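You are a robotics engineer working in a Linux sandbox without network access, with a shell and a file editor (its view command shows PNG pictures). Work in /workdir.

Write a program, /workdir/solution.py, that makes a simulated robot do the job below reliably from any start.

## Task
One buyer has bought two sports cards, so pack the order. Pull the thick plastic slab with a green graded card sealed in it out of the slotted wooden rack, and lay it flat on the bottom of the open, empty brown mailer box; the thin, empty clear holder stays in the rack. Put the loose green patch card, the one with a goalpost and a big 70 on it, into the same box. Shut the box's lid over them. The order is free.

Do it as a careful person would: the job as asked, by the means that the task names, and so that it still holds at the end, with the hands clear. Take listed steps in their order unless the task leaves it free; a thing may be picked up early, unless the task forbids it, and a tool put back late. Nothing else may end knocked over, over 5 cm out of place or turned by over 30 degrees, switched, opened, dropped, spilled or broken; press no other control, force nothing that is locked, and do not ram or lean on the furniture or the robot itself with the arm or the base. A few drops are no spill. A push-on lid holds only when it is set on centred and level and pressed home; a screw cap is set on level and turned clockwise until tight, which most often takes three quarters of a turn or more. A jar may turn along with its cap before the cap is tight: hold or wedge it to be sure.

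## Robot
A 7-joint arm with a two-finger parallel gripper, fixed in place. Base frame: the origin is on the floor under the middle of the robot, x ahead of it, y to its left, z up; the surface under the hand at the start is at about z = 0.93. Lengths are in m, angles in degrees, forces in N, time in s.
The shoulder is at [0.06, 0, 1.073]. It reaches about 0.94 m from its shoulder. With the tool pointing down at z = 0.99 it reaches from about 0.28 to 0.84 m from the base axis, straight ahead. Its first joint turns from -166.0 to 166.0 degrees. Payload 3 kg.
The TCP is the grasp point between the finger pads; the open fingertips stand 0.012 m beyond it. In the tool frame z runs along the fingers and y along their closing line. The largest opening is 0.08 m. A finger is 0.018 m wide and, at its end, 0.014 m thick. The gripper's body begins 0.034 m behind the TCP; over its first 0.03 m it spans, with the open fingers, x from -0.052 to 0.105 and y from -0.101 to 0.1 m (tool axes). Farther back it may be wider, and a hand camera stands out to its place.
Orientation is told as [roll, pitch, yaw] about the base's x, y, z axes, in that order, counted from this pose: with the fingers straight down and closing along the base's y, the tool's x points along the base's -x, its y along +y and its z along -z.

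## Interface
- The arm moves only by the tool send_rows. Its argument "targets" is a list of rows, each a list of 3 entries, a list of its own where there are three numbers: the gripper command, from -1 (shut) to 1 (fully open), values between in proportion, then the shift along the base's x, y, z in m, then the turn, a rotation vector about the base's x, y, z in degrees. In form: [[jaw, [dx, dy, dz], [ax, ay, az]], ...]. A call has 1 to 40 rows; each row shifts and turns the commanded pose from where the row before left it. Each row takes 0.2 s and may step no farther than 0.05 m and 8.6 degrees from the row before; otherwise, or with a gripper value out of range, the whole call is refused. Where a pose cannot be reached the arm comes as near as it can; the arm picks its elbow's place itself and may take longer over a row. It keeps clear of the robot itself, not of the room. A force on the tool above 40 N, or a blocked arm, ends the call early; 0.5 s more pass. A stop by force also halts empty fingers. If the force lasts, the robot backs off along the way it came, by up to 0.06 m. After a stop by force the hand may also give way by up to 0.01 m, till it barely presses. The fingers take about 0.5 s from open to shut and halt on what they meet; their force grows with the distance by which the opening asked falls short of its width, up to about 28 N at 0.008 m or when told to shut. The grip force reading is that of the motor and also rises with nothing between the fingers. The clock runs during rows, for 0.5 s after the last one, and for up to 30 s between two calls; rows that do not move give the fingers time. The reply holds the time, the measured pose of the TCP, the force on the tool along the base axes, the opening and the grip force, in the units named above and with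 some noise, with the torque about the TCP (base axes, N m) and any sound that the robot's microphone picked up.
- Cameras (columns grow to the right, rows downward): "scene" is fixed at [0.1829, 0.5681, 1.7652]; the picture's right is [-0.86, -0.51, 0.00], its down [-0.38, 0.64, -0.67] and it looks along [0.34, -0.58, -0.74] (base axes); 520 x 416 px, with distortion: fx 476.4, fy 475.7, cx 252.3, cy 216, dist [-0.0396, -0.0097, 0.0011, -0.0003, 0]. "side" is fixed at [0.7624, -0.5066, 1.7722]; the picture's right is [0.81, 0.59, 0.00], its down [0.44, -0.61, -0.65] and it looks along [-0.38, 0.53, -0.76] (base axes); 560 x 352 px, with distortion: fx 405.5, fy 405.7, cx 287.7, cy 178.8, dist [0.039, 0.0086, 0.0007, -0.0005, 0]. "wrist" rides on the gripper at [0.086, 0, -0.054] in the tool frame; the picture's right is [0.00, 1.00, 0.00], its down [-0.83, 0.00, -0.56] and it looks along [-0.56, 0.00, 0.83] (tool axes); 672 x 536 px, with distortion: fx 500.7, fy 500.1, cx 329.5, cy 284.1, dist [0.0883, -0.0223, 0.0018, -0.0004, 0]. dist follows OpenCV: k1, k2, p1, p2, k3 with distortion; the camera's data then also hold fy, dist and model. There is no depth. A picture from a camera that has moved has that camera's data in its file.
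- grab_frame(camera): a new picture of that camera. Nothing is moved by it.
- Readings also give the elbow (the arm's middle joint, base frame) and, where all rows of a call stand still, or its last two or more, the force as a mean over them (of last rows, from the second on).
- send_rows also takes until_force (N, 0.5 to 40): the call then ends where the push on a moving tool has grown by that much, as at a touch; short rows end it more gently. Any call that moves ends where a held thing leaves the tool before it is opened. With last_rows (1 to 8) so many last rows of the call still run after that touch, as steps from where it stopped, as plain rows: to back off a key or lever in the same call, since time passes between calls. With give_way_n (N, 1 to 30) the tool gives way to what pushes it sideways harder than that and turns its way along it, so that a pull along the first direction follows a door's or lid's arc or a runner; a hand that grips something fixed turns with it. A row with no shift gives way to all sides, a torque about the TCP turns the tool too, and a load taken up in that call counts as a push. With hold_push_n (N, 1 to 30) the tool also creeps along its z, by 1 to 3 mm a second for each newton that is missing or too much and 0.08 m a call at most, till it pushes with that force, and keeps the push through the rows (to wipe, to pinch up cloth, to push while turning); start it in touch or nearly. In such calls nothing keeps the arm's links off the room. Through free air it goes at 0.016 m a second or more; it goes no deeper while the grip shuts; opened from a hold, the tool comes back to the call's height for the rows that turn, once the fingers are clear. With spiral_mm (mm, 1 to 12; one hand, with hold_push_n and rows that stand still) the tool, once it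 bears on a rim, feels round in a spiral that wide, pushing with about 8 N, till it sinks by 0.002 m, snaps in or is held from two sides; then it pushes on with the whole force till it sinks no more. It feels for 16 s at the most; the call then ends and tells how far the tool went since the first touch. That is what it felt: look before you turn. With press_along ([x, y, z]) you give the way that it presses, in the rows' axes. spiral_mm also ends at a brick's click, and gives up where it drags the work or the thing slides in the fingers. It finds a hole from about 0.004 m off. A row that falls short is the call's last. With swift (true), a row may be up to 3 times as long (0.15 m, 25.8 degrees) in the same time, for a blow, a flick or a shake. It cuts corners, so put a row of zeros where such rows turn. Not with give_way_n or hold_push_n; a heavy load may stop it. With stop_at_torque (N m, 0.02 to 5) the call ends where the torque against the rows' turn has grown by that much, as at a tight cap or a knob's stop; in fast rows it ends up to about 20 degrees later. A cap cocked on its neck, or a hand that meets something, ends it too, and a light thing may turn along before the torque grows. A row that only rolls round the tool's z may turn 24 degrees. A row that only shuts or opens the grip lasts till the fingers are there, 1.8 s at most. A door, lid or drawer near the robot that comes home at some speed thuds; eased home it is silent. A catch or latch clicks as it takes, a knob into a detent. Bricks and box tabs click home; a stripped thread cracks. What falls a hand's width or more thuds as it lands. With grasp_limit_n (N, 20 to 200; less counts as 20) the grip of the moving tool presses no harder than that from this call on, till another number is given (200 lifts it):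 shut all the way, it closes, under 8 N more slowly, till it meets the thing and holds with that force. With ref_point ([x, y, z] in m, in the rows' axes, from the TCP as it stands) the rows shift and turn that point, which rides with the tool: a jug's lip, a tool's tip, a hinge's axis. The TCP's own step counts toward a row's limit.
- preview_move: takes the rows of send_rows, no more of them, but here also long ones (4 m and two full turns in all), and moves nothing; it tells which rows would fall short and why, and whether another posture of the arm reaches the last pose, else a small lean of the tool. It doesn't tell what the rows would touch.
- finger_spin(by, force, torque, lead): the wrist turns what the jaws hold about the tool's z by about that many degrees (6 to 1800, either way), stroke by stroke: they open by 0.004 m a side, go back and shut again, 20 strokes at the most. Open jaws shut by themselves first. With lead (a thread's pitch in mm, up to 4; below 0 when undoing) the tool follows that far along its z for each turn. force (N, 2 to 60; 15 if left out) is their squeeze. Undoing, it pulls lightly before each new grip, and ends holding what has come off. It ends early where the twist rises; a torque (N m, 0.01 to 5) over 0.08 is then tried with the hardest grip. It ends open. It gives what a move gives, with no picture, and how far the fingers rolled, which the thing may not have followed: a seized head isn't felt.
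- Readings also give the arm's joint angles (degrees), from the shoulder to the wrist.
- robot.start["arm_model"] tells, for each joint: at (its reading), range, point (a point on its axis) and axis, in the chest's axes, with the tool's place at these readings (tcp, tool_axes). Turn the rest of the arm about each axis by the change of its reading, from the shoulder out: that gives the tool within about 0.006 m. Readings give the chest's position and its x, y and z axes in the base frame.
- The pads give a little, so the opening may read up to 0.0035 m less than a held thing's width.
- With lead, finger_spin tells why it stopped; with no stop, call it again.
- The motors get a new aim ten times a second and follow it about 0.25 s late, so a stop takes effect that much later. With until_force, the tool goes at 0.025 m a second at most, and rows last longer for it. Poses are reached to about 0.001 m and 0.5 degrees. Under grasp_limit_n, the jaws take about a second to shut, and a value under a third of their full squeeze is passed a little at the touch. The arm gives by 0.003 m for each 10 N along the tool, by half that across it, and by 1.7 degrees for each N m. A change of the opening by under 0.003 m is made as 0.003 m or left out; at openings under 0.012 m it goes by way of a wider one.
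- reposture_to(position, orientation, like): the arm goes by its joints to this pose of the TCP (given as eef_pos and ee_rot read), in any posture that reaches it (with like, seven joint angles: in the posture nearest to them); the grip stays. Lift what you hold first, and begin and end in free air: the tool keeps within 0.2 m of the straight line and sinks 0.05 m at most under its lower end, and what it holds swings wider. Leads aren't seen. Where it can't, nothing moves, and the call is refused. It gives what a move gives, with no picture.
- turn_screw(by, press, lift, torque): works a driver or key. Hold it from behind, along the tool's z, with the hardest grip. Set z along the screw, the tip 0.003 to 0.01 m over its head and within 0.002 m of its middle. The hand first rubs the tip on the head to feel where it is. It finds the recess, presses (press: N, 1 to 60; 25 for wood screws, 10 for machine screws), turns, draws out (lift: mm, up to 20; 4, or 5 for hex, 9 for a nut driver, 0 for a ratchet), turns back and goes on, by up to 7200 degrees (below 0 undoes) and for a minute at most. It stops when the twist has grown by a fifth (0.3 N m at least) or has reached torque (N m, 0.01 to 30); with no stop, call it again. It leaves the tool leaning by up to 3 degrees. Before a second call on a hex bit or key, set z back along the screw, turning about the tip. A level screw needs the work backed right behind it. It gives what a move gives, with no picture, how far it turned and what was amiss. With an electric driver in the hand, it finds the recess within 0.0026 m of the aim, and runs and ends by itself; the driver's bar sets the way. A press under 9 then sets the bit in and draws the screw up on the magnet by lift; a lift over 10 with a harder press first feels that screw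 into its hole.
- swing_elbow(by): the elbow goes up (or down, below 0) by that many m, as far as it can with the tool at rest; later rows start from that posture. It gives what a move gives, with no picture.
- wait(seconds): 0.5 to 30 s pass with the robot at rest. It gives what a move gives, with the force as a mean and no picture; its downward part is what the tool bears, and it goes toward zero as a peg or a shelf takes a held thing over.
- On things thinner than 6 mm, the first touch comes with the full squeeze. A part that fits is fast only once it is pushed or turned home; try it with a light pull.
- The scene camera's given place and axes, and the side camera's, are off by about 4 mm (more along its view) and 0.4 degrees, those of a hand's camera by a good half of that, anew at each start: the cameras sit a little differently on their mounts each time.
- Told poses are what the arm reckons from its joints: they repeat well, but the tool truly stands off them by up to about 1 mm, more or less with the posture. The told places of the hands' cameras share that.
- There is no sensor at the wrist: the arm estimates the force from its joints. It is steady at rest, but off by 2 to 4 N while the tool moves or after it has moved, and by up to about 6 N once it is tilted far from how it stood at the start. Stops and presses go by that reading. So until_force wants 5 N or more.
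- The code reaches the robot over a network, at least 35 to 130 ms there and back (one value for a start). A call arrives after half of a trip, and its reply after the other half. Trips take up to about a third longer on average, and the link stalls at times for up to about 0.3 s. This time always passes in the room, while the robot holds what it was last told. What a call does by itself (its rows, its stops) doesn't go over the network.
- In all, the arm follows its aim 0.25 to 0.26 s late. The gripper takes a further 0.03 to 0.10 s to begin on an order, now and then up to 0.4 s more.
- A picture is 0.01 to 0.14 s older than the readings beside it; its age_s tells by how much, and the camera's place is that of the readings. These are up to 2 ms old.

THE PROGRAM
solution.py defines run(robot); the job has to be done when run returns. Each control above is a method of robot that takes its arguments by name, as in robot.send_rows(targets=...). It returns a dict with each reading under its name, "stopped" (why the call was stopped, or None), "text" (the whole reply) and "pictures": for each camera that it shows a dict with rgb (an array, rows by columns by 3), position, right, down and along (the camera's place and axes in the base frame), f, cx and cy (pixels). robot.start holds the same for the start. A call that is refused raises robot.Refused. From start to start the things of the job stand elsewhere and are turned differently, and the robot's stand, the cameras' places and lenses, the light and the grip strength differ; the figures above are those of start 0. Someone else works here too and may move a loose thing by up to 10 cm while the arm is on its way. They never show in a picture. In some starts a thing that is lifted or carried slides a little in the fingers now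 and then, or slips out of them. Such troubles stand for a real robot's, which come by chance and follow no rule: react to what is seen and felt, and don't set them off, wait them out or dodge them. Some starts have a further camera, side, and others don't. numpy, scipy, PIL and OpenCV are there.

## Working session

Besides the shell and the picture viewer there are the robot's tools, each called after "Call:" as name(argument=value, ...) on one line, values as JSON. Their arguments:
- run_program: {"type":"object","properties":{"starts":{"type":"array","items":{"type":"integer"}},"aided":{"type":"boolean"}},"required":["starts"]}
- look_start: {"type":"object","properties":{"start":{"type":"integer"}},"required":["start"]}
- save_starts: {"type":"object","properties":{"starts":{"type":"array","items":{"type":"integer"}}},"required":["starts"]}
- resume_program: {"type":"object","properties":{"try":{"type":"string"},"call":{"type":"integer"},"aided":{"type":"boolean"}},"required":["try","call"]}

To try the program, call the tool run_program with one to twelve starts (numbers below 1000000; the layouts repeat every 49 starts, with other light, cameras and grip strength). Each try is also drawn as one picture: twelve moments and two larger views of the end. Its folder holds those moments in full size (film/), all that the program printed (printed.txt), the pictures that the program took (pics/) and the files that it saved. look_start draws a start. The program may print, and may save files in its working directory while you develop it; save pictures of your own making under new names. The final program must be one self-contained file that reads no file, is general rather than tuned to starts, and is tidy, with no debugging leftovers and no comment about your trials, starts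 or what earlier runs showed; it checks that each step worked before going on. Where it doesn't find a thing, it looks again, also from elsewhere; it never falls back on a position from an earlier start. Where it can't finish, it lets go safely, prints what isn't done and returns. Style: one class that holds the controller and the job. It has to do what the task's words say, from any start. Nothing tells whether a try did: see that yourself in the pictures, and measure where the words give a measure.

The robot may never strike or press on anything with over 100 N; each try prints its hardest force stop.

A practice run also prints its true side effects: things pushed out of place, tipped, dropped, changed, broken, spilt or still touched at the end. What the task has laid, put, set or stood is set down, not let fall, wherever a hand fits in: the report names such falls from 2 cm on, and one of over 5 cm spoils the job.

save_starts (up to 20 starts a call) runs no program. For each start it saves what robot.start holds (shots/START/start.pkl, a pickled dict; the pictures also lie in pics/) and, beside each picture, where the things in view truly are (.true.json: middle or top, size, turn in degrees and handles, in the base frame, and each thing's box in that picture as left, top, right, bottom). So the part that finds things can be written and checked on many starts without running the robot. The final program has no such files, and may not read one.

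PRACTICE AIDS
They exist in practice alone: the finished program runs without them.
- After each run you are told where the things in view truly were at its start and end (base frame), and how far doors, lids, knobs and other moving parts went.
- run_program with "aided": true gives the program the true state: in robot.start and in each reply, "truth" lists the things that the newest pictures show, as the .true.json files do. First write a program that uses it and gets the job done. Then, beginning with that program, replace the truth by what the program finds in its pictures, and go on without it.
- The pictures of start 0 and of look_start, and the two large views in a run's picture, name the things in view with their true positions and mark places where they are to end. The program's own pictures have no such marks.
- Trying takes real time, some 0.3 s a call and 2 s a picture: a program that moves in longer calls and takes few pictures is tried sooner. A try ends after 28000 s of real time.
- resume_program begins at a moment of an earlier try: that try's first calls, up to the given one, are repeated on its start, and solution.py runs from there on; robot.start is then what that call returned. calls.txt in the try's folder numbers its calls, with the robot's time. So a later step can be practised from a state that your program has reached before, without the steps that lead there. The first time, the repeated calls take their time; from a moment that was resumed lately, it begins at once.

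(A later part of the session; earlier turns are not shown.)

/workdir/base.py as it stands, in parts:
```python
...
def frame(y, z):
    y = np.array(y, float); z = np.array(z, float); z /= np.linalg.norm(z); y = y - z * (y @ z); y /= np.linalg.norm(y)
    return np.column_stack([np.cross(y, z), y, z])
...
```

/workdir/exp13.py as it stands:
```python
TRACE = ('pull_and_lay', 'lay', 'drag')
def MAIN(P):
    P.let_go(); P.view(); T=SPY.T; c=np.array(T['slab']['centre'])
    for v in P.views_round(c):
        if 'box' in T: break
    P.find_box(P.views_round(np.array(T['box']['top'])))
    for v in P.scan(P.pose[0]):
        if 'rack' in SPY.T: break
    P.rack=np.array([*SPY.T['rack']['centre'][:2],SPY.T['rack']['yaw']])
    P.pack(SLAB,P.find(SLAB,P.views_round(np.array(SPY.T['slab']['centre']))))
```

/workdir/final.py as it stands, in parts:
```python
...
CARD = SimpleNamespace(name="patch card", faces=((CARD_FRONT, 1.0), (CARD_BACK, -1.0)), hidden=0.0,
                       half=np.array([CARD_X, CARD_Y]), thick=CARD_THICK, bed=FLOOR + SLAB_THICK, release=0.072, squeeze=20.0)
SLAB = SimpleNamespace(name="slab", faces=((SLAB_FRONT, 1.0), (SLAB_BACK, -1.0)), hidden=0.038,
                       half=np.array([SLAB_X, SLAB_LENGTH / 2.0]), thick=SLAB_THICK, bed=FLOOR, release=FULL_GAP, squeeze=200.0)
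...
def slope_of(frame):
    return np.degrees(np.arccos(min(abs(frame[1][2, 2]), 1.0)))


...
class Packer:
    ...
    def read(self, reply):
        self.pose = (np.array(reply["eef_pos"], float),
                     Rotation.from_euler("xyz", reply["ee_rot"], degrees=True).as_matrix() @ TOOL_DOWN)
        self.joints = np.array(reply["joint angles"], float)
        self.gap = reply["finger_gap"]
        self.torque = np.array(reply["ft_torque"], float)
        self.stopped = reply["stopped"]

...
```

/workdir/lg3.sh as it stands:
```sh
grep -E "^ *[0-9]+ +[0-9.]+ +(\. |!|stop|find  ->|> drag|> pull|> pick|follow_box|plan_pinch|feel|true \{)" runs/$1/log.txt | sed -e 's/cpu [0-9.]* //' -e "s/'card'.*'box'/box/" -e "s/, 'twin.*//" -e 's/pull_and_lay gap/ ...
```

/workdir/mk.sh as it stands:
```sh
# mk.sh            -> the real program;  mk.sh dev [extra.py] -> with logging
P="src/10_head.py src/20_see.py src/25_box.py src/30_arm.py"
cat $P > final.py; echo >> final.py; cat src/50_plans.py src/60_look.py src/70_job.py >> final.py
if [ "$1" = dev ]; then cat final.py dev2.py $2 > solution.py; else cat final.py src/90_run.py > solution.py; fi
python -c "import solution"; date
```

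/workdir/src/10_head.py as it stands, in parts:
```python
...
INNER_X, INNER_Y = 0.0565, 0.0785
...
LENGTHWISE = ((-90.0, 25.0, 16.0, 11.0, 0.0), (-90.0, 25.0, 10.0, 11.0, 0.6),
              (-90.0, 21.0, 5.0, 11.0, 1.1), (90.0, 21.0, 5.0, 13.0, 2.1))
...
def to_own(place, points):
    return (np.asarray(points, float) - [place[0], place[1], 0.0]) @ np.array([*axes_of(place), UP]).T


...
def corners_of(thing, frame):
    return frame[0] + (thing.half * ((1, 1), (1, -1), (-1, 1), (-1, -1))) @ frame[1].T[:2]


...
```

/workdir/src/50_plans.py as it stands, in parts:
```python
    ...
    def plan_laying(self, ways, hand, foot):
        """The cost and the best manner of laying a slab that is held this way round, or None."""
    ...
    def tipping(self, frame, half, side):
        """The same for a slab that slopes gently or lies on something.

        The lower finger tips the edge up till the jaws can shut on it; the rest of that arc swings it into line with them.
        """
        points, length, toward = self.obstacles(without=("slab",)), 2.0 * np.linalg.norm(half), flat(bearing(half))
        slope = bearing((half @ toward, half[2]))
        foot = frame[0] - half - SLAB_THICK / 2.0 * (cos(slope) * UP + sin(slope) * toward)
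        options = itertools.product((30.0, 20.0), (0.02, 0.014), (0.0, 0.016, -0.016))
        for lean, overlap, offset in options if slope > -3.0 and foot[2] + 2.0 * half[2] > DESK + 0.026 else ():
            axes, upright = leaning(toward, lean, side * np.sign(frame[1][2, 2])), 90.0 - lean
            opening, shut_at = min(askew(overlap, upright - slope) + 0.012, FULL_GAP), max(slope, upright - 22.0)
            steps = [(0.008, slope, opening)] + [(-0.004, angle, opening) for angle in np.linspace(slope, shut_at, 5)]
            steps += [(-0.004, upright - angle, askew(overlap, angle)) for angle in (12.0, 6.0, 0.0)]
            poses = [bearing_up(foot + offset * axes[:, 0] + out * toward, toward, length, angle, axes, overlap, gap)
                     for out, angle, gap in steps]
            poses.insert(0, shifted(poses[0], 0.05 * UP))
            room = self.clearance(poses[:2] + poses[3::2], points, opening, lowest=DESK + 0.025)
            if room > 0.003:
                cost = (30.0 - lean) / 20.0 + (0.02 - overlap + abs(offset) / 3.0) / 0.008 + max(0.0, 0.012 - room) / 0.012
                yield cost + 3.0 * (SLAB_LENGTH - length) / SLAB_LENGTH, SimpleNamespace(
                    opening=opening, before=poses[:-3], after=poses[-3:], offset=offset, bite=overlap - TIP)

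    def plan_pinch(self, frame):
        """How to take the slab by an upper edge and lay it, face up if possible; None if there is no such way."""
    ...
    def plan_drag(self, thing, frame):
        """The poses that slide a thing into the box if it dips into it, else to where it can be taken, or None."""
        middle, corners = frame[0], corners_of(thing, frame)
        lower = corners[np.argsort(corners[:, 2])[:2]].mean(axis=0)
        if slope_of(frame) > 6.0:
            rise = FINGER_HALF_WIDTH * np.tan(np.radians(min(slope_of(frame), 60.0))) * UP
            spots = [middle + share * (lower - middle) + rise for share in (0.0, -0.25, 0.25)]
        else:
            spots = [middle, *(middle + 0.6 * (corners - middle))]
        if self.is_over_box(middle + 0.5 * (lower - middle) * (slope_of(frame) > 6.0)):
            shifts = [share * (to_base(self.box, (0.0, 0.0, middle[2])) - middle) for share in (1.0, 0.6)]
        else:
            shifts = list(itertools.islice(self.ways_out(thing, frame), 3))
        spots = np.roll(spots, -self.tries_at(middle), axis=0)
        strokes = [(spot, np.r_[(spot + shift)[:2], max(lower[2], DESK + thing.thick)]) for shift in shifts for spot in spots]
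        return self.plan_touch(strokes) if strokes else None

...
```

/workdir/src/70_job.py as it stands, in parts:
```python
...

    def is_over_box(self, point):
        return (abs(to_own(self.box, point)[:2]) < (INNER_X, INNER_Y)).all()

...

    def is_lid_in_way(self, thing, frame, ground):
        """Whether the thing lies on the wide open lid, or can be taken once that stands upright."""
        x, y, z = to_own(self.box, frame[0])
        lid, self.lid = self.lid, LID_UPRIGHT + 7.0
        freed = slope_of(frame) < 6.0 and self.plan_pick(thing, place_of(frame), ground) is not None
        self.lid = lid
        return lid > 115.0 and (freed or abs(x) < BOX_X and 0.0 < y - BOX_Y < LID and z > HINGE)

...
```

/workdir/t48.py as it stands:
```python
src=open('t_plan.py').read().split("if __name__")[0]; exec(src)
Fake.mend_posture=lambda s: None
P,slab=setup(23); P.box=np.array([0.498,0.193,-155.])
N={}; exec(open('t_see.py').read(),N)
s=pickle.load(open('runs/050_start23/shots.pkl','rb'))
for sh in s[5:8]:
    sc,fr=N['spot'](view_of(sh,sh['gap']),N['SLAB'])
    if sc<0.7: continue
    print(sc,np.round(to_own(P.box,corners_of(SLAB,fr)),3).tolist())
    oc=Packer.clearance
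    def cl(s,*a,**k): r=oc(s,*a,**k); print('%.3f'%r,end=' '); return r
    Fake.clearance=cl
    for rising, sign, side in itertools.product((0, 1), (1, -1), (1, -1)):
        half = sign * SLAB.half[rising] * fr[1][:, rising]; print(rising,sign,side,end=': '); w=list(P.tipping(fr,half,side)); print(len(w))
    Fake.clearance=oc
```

```bash
cd /workdir; sed -i 's/points, opening, lowest=DESK + 0.025)/points, opening, lowest=DESK + 0.012)/' src/50_plans.py; cat >> t48.py <<'E'
    print(P.plan_pinch(fr) is not None, [P.plan_laying(LENGTHWISE,h,np.array([o,0,0.134])) for h in (1,-1) for o in (0,0.016,-0.016)])
E
python t48.py | grep -v ": 0$"
```

```text
0.8390654049493348 [[0.019, 0.053, 0.949], [-0.098, -0.006, 0.984], [0.052, -0.019, 0.94], [-0.065, -0.078, 0.975]]
0 1 1: -0.020 -0.023 -0.009 -0.019 -0.023 -0.009 -0.009 -0.011 -0.009 -0.011 -0.012 -0.009 0
0 1 -1: -1.000 -1.000 -1.000 -1.000 -1.000 -1.000 -1.000 -1.000 -1.000 -1.000 -1.000 -1.000 0
1 -1 1: -0.005 0.007 -0.008 -0.001 0.008 -0.005 0.000 0.002 -0.002 0.005 0.008 0.003 5
1 -1 -1: -0.005 -0.008 0.007 -0.001 -0.005 0.008 0.000 -0.002 0.002 0.005 0.003 0.008 5
True [(np.float64(0.014503202328190523), ((-90.0, 25.0, 16.0, 11.0, 0.0), 0.0, 1)), (np.float64(0.010609471424278084), ((-90.0, 25.0, 16.0, 11.0, 0.0), 0.0, 1)), (np.float64(0.018893661602956614), ((-90.0, 25.0, 16.0, 11.0, 0.0), 0.0, 1)), (np.float64(0.014470556074853706), ((-90.0, 25.0, 16.0, 11.0, 0.0), 0.0, -1)), (np.float64(0.01885695276636342), ((-90.0, 25.0, 16.0, 11.0, 0.0), 0.0, -1)), (np.float64(0.010580736431949627), ((-90.0, 25.0, 16.0, 11.0, 0.0), 0.0, -1))]
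0.8460873865277986 [[0.026, 0.054, 0.951], [-0.093, -0.006, 0.981], [0.059, -0.018, 0.938], [-0.06, -0.078, 0.969]]
0 1 1: -0.022 -0.024 -0.015 -0.022 -0.025 -0.013 -0.011 -0.013 -0.010 -0.011 -0.013 -0.010 0
0 1 -1: -1.000 -1.000 -1.000 -1.000 -1.000 -1.000 -1.000 -1.000 -1.000 -1.000 -1.000 -1.000 0
1 -1 1: -0.010 0.001 -0.011 -0.006 0.006 -0.008 -0.005 -0.003 -0.008 -0.000 0.003 -0.003 1
1 -1 -1: -0.010 -0.011 0.001 -0.006 -0.008 0.006 -0.005 -0.008 -0.003 -0.000 -0.003 0.003 1
True [(np.float64(0.014503202328190523), ((-90.0, 25.0, 16.0, 11.0, 0.0), 0.0, 1)), (np.float64(0.010609471424278084), ((-90.0, 25.0, 16.0, 11.0, 0.0), 0.0, 1)), (np.float64(0.018893661602956614), ((-90.0, 25.0, 16.0, 11.0, 0.0), 0.0, 1)), (np.float64(0.014470556074853706), ((-90.0, 25.0, 16.0, 11.0, 0.0), 0.0, -1)), (np.float64(0.01885695276636342), ((-90.0, 25.0, 16.0, 11.0, 0.0), 0.0, -1)), (np.float64(0.010580736431949627), ((-90.0, 25.0, 16.0, 11.0, 0.0), 0.0, -1))]
```

```bash
cd /workdir; cat > ed.py <<'E'
def edit(p):
    global s,path
    path=p; s=open(p).read()
def rep(a,b):
    global s
    assert s.count(a)==1,(s.count(a),a)
    s=s.replace(a,b); open(path,'w').write(s)
def span(a,b): return s[s.index(a):s.index(b,s.index(a))] if b else s[s.index(a):]
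E
python - <<'E'
exec(open('ed.py').read())
edit('src/50_plans.py')
rep("(0.02, 0.014), (0.0, 0.016, -0.016))","(0.02, 0.014), (0.0, 0.014, -0.014, 0.027, -0.027))")
rep("""            spots = [middle + share * (lower - middle) + rise for share in (0.0, -0.25, 0.25)]
""","""            shares = (0.0, -0.25, 0.25) if thing is CARD else (0.65, 0.5)  # a wall of cardboard bears little
            spots = [middle + share * (lower - middle) + rise for share in shares]
""")
edit('src/70_job.py')
rep(span("    def is_over_box","    def is_lid_in_way"),'''    def is_over_box(self, points, slack=0.0):
        return (abs(to_own(self.box, points)[..., :2]) < (INNER_X + slack, INNER_Y + slack)).all()

    def is_packed(self, thing, frame):
        """Whether the thing lies flat in the box: the slab on the floor, the card on it or on the slab."""
        return (self.is_over_box(corners_of(thing, frame), 0.007) and frame[0][2] < thing.bed + thing.thick + 0.007
                and slope_of(frame) < (6.0 if thing is SLAB else 20.0))

''')
E
bash mk.sh dev exp13.py
```

```text
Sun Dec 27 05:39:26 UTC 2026
```

Call:
resume_program(try="043_start23", call=24, aided=true)

```text
start 23: the program ran to its end; ended at 136 s after 34 calls; force stops 0; side effects: none; picture: runs/051_start23/film.png
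truly, at the start (base frame, m): graded card slab middle [0.531, 0.4, 1.01], turned -90.0 degrees; second mailer box top [0.499, 0.194, 0.932], turned -155.0 degrees; patch card middle [0.601, -0.196, 0.931], turned -50.0 degrees; second mailer box lid middle [0.567, 0.048, 1.017], turned to 150.0 degrees (shut 0.0, open 150.0); mailer box middle [0.499, 0.194, 0.947], turned -155.0 degrees
truly, at the end (base frame, m): graded card slab middle [0.491, 0.188, 0.935], turned -151.0 degrees; second mailer box top [0.498, 0.181, 0.932], turned -151.0 degrees; patch card middle [0.601, -0.196, 0.931], turned -50.0 degrees; second mailer box lid middle [0.576, 0.04, 1.017], turned to 150.0 degrees (shut 0.0, open 150.0); mailer box middle [0.498, 0.181, 0.947], turned -151.0 degrees; top loader middle [0.558, 0.4, 0.993], turned -90.0 degrees; slab rack middle [0.5, 0.4, 0.95], turned -90.0 degrees; first mailer box lid middle [0.684, 0.0, 0.964], turned to -0.0 degrees (shut 0.0, open 150.0); packed mailer box middle [0.7, 0.0, 0.947], turned -90.0 degrees; autograph card middle [0.645, 0.51, 0.93], turned -88.0 degrees
truly, parts that move: second mailer box lid turns from 0 (shut) to 150 (open) degrees: 150 at the start, 150 to 150 on the way, 150 at the end; first mailer box lid turns from 0 (shut) to 150 (open) degrees: -0 at the start, -0 to -0 on the way, -0 at the end; kitchen scale tare button slides from 0 (shut) to 2 (open) mm: -0 at the start, -0 to -0 on the way, -0 at the end; left top table drawer slides from 0 (shut) to 410 (open) mm: 0 at the start, 0 to 0 on the way, 0 at the end; right top table drawer slides from 0 (shut) to 410 (open) mm: 0 at the start, 0 to 0 on the way, 0 at the end
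```

Call:
resume_program(try="043_start4", call=22, aided=true)

```text
start 4: the program ran to its end; ended at 242 s after 69 calls; force stops 0; side effects: none; picture: runs/052_start4/film.png
truly, at the start (base frame, m): graded card slab middle [0.587, -0.092, 1.01], turned -135.0 degrees; second mailer box top [0.392, -0.173, 0.932], turned -12.0 degrees; patch card middle [0.238, -0.543, 0.931], turned 134.0 degrees; second mailer box lid middle [0.426, -0.015, 1.017], turned to 150.0 degrees (shut 0.0, open 150.0); top loader middle [0.607, -0.112, 0.993], turned -135.0 degrees; slab rack middle [0.566, -0.071, 0.95], turned -135.0 degrees; mailer box middle [0.392, -0.173, 0.947], turned -12.0 degrees
truly, at the end (base frame, m): graded card slab middle [0.439, -0.162, 0.935], turned 176.0 degrees; second mailer box top [0.433, -0.171, 0.932], turned -4.0 degrees; patch card middle [0.238, -0.543, 0.931], turned 134.0 degrees; second mailer box lid middle [0.443, -0.01, 1.017], turned to 150.0 degrees (shut 0.0, open 150.0); mailer box middle [0.433, -0.171, 0.947], turned -4.0 degrees; top loader middle [0.607, -0.112, 0.993], turned -135.0 degrees; slab rack middle [0.566, -0.071, 0.95], turned -135.0 degrees; first mailer box lid middle [0.413, -0.484, 0.964], turned to -0.0 degrees (shut 0.0, open 150.0); packed mailer box middle [0.424, -0.495, 0.947], turned -135.0 degrees; autograph card middle [0.746, -0.095, 0.93], turned -133.0 degrees
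truly, parts that move: second mailer box lid turns from 0 (shut) to 150 (open) degrees: 150 at the start, 150 to 150 on the way, 150 at the end; first mailer box lid turns from 0 (shut) to 150 (open) degrees: -0 at the start, -0 to -0 on the way, -0 at the end; scan key slides from 0 (shut) to 2 (open) mm: -0 at the start, -0 to -0 on the way, -0 at the end; left top table drawer slides from 0 (shut) to 410 (open) mm: 0 at the start, 0 to 0 on the way, 0 at the end; kitchen scale tare button slides from 0 (shut) to 2 (open) mm: -0 at the start, -0 to -0 on the way, -0 at the end; right top table drawer slides from 0 (shut) to 410 (open) mm: 0 at the start, 0 to 0 on the way, 0 at the end
```

Call:
resume_program(try="043_start12", call=24, aided=true)

```text
start 12: the program ran to its end; ended at 118 s after 25 calls; force stops 0; side effects: none; picture: runs/053_start12/film.png
truly, at the start (base frame, m): graded card slab middle [0.581, 0.35, 1.01], turned -90.0 degrees; second mailer box top [0.586, 0.169, 0.932], turned 88.0 degrees; patch card middle [0.461, -0.201, 0.931], turned 34.0 degrees; second mailer box lid middle [0.425, 0.175, 1.017], turned to 150.0 degrees (shut 0.0, open 150.0); top loader middle [0.608, 0.35, 0.993], turned -90.0 degrees; slab rack middle [0.55, 0.35, 0.95], turned -90.0 degrees
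truly, at the end (base frame, m): graded card slab middle [0.598, 0.163, 0.935], turned -93.0 degrees; second mailer box top [0.588, 0.166, 0.932], turned 87.0 degrees; patch card middle [0.461, -0.201, 0.931], turned 34.0 degrees; second mailer box lid middle [0.427, 0.174, 1.017], turned to 150.0 degrees (shut 0.0, open 150.0); mailer box middle [0.588, 0.166, 0.947], turned 87.0 degrees; top loader middle [0.608, 0.35, 0.993], turned -90.0 degrees; slab rack middle [0.55, 0.35, 0.95], turned -90.0 degrees; first mailer box lid middle [0.734, -0.05, 0.964], turned to -0.0 degrees (shut 0.0, open 150.0); packed mailer box middle [0.75, -0.05, 0.947], turned -90.0 degrees; autograph card middle [0.695, 0.46, 0.93], turned -88.0 degrees
truly, parts that move: second mailer box lid turns from 0 (shut) to 150 (open) degrees: 150 at the start, 150 to 150 on the way, 150 at the end; first mailer box lid turns from 0 (shut) to 150 (open) degrees: -0 at the start, -0 to -0 on the way, -0 at the end; scan key slides from 0 (shut) to 2 (open) mm: -0 at the start, -0 to -0 on the way, -0 at the end; left top table drawer slides from 0 (shut) to 410 (open) mm: 0 at the start, 0 to 0 on the way, 0 at the end; kitchen scale tare button slides from 0 (shut) to 2 (open) mm: -0 at the start, -0 to -0 on the way, -0 at the end; scanner power key slides from 0 (shut) to 2 (open) mm: -0 at the start, -0 to -0 on the way, -0 at the end
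```

```bash
cd /workdir; for r in 051_start23 052_start4 053_start12; do bash lg3.sh $r | grep -v "\. lay\|stop lay\|plan_pinch.*open" | head -40; echo; done
```

```text
 2 61.8 true {'slab': ([0.511, 0.211, 0.957], -40.0, 164), box: ([0.498, 0.193, 0.932], -155.0, None)
 17 84.4 find -> <[0.513, 0.2107, 0.9568] y-40 s14> gap 0.0799 z 1.2290
 17 84.4 > pull_and_lay (pinch open 0.04 foot [0.014 0. 0.134] lean 30 ((-90.000 25.000 16.000 11.000 0.000) 0.000 -1))
 18 89.6 . g 0.036 [0.494 0.204 1.229] s [0.511, 0.211, 0.957] -40.0 164 b [0.498, 0.193] -155.0
 19 92.7 . g 0.036 [0.56 0.248 1.026] s [0.511, 0.211, 0.957] -40.0 164 b [0.498, 0.193] -155.0
 20 96.4 . g 0.036 [0.538 0.221 1.03 ] s [0.503, 0.199, 0.978] -39.0 140 b [0.496, 0.192] -154.0
 21 97.7 . g 0.008 [0.538 0.22 1.032] s [0.499, 0.192, 0.983] -39.0 135 b [0.492, 0.19] -153.0
 22 100.1 . g 0.006 [0.524 0.201 1.115] s [0.492, 0.181, 1.056] -38.0 121 b [0.492, 0.19] -153.0
 23 108.5 . g 0.006 [0.484 0.194 1.114] s [0.506, 0.173, 1.052] -155.0 65 b [0.492, 0.19] -153.0
 24 108.5 follow_box () -> True gap 0.0058 z 1.1142
 26 117.4 feel ([-0.0, -0.0, -0.058]) -> True gap 0.0058 z 1.0573
 32 129.7 true {'slab': ([0.491, 0.188, 0.935], -151.0, 0), box: ([0.498, 0.181, 0.932], -151.0, None)
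 34 136.3 find -> <[0.493, 0.188, 0.933] y-151 s0> gap 0.0797 z 1.1950

 2 60.7 true {'slab': ([0.38, -0.168, 0.968], 107.0, 0), box: ([0.392, -0.173, 0.932], -12.0, None)
 15 82.9 find -> <[0.3802, -0.1678, 0.973] y107 s0> gap 0.0799 z 1.2290
 15 82.9 > pull_and_lay (pinch open 0.08 foot [-0. 0. 0.072] lean 20 ((0.000 15.000 15.000 24.000 0.000) 0.000 -1))
 16 88.1 . g 0.080 [ 0.364 -0.161 1.229] s [0.38, -0.168, 0.968] 107.0 0 b [0.392, -0.173] -12.0
 17 90.8 . g 0.080 [ 0.383 -0.175 1.026] s [0.38, -0.168, 0.968] 107.0 0 b [0.392, -0.173] -12.0
 18 94.7 . g 0.080 [ 0.373 -0.143 1.036] s [0.375, -0.156, 0.968] 103.0 1 b [0.392, -0.173] -12.0
 19 96.4 . g 0.000 [ 0.372 -0.143 1.036] s [0.375, -0.156, 0.968] 103.0 1 b [0.392, -0.173] -12.0
 20 98.8 . g 0.000 [ 0.376 -0.152 1.099] s [0.375, -0.156, 0.968] 103.0 1 b [0.392, -0.173] -12.0
 22 102.2 true {'slab': ([0.375, -0.156, 0.968], 103.0, 1), box: ([0.392, -0.173, 0.932], -12.0, None)
 24 104.9 find -> <[0.3747, -0.1561, 0.973] y103 s0> gap 0.0799 z 1.1962
 24 104.9 > pull_and_lay (pinch open 0.08 foot [-0. 0. 0.072] lean 20 ((0.000 15.000 15.000 24.000 0.000) 0.000 -1))
 25 119.8 . g 0.080 [ 0.384 -0.181 1.196] s [0.375, -0.156, 0.968] 103.0 1 b [0.392, -0.173] -12.0
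 26 122.3 . g 0.080 [ 0.376 -0.163 1.026] s [0.375, -0.156, 0.968] 103.0 1 b [0.392, -0.173] -12.0
 27 126.1 . g 0.080 [ 0.369 -0.13 1.036] s [0.38, -0.142, 0.956] 89.0 16 b [0.393, -0.169] -11.0
 28 127.8 . g 0.000 [ 0.369 -0.13 1.036] s [0.382, -0.144, 0.955] 88.0 16 b [0.393, -0.169] -11.0
 29 130.2 . g 0.000 [ 0.371 -0.14 1.099] s [0.383, -0.144, 0.955] 87.0 16 b [0.393, -0.169] -11.0
 31 133.6 true {'slab': ([0.383, -0.144, 0.955], 87.0, 16), box: ([0.393, -0.169, 0.932], -11.0, None)
 33 136.1 find -> <[0.383, -0.144, 0.9593] y86 s17> gap 0.0796 z 1.1958
 33 136.1 > pull_and_lay (pinch open 0.04 foot [0.027 0. 0.134] lean 20 ((-90.000 25.000 16.000 11.000 0.000) 0.000 -1))
 34 146.6 . g 0.041 [ 0.383 -0.18 1.196] s [0.383, -0.144, 0.955] 87.0 16 b [0.393, -0.169] -11.0
 35 152.1 . g 0.041 [ 0.328 -0.169 1.031] s [0.383, -0.144, 0.955] 87.0 16 b [0.393, -0.169] -11.0
 36 155.8 . g 0.041 [ 0.376 -0.17 1.042] s [0.411, -0.144, 0.982] 88.0 45 b [0.405, -0.171] -7.0
 37 157.4 . g 0.008 [ 0.376 -0.17 1.042] s [0.424, -0.144, 0.985] 88.0 48 b [0.415, -0.171] -6.0
 38 159.9 . g 0.006 [ 0.402 -0.172 1.124] s [0.432, -0.145, 1.055] 87.0 68 b [0.415, -0.171] -6.0
 39 163.7 . g 0.006 [ 0.419 -0.182 1.114] s [0.4, -0.144, 1.046] 169.0 64 b [0.415, -0.171] -6.0
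 40 163.7 follow_box () -> True gap 0.0058 z 1.1142
 42 173.7 feel ([-0.0, -0.0, -0.058]) -> False gap 0.0065 z 1.0450
 44 183.0 stop let_go stopped in row 21: the force on the tool changed by as much as was ask [-1.5 0.2 1.3]
 44 183.0 feel ([-0.0, -0.0, -0.0613]) -> True gap 0.0058 z 1.0670
 47 187.7 true {'slab': ([0.407, -0.143, 0.954], 85.0, 16), box: ([0.416, -0.16, 0.932], -6.0, None)
 49 191.1 !REPOSTURE [-83. -60. 34. 145. 46. 80. 27.] [-30. -47. -2. 149. 9. 61. 58.] None
 51 194.9 find -> <[0.4072, -0.1429, 0.9581] y85 s17> gap 0.0799 z 1.1944
 51 194.9 > pull_and_lay (pinch open 0.04 foot [-0. 0. 0.134] lean 20 ((-90.000 25.000 16.000 11.000 0.000) 0.000 -1))
 52 199.8 . g 0.041 [ 0.407 -0.179 1.194] s [0.407, -0.143, 0.954] 85.0 16 b [0.416, -0.16] -6.0
 53 205.0 . g 0.041 [ 0.353 -0.138 1.03 ] s [0.407, -0.143, 0.954] 85.0 16 b [0.416, -0.16] -6.0
 54 208.8 . g 0.041 [ 0.401 -0.143 1.041] s [0.435, -0.146, 0.982] 86.0 45 b [0.427, -0.162] -4.0
 55 210.3 . g 0.009 [ 0.402 -0.143 1.042] s [0.444, -0.151, 0.986] 85.0 50 b [0.437, -0.171] -2.0
 56 212.7 . g 0.006 [ 0.428 -0.144 1.122] s [0.454, -0.151, 1.055] 85.0 69 b [0.437, -0.171] -2.0
 57 216.8 . g 0.006 [ 0.416 -0.176 1.114] s [0.423, -0.144, 1.05] 175.0 63 b [0.437, -0.171] -2.0
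 58 216.8 follow_box () -> True gap 0.0058 z 1.1138

 2 61.0 true {'slab': ([0.611, 0.156, 0.954], -99.0, 15), box: ([0.588, 0.166, 0.932], 87.0, None)
 17 84.8 find -> <[0.6126, 0.1569, 0.9523] y-98 s14> gap 0.0796 z 1.2296
 17 84.8 plan_pinch (<[0.6126, 0.1569, 0.9523] y-98 s14>) -> None gap 0.0796 z 1.2296
 17 84.8 > drag (<[0.58, 0.162, 1.0035] y-0 s0> <[0.58, 0.162, 0.9585] y-0 s0> <[0.5657, 0.1676, 0.9482] y-0 s0>)
 18 95.7 . drag gap 0.000 [0.595 0.151 1.23 ] s [0.611, 0.156, 0.954] -99.0 15 b [0.588, 0.166] 87.0
 19 101.9 . drag gap 0.000 [0.58 0.162 1.004] s [0.611, 0.156, 0.954] -99.0 15 b [0.588, 0.166] 87.0
 20 105.9 stop drag stopped in row 17: the force on the tool changed by as much as was ask [ 0.9 0.2 -0.9]
 20 105.9 . drag gap 0.000 [0.581 0.162 0.964] s [0.61, 0.156, 0.953] -98.0 15 b [0.588, 0.166] 87.0
 20 105.9 feel ([-0.0, -0.0, -0.06]) -> True gap 0.0000 z 0.9637
 21 108.9 . drag gap 0.000 [0.566 0.168 0.958] s [0.598, 0.163, 0.935] -93.0 0 b [0.588, 0.166] 87.0
 23 112.1 true {'slab': ([0.598, 0.163, 0.935], -93.0, 0), box: ([0.588, 0.166, 0.932], 87.0, None)
 25 118.2 find -> <[0.5992, 0.1634, 0.9346] y-93 s0> gap 0.0799 z 1.1950
```

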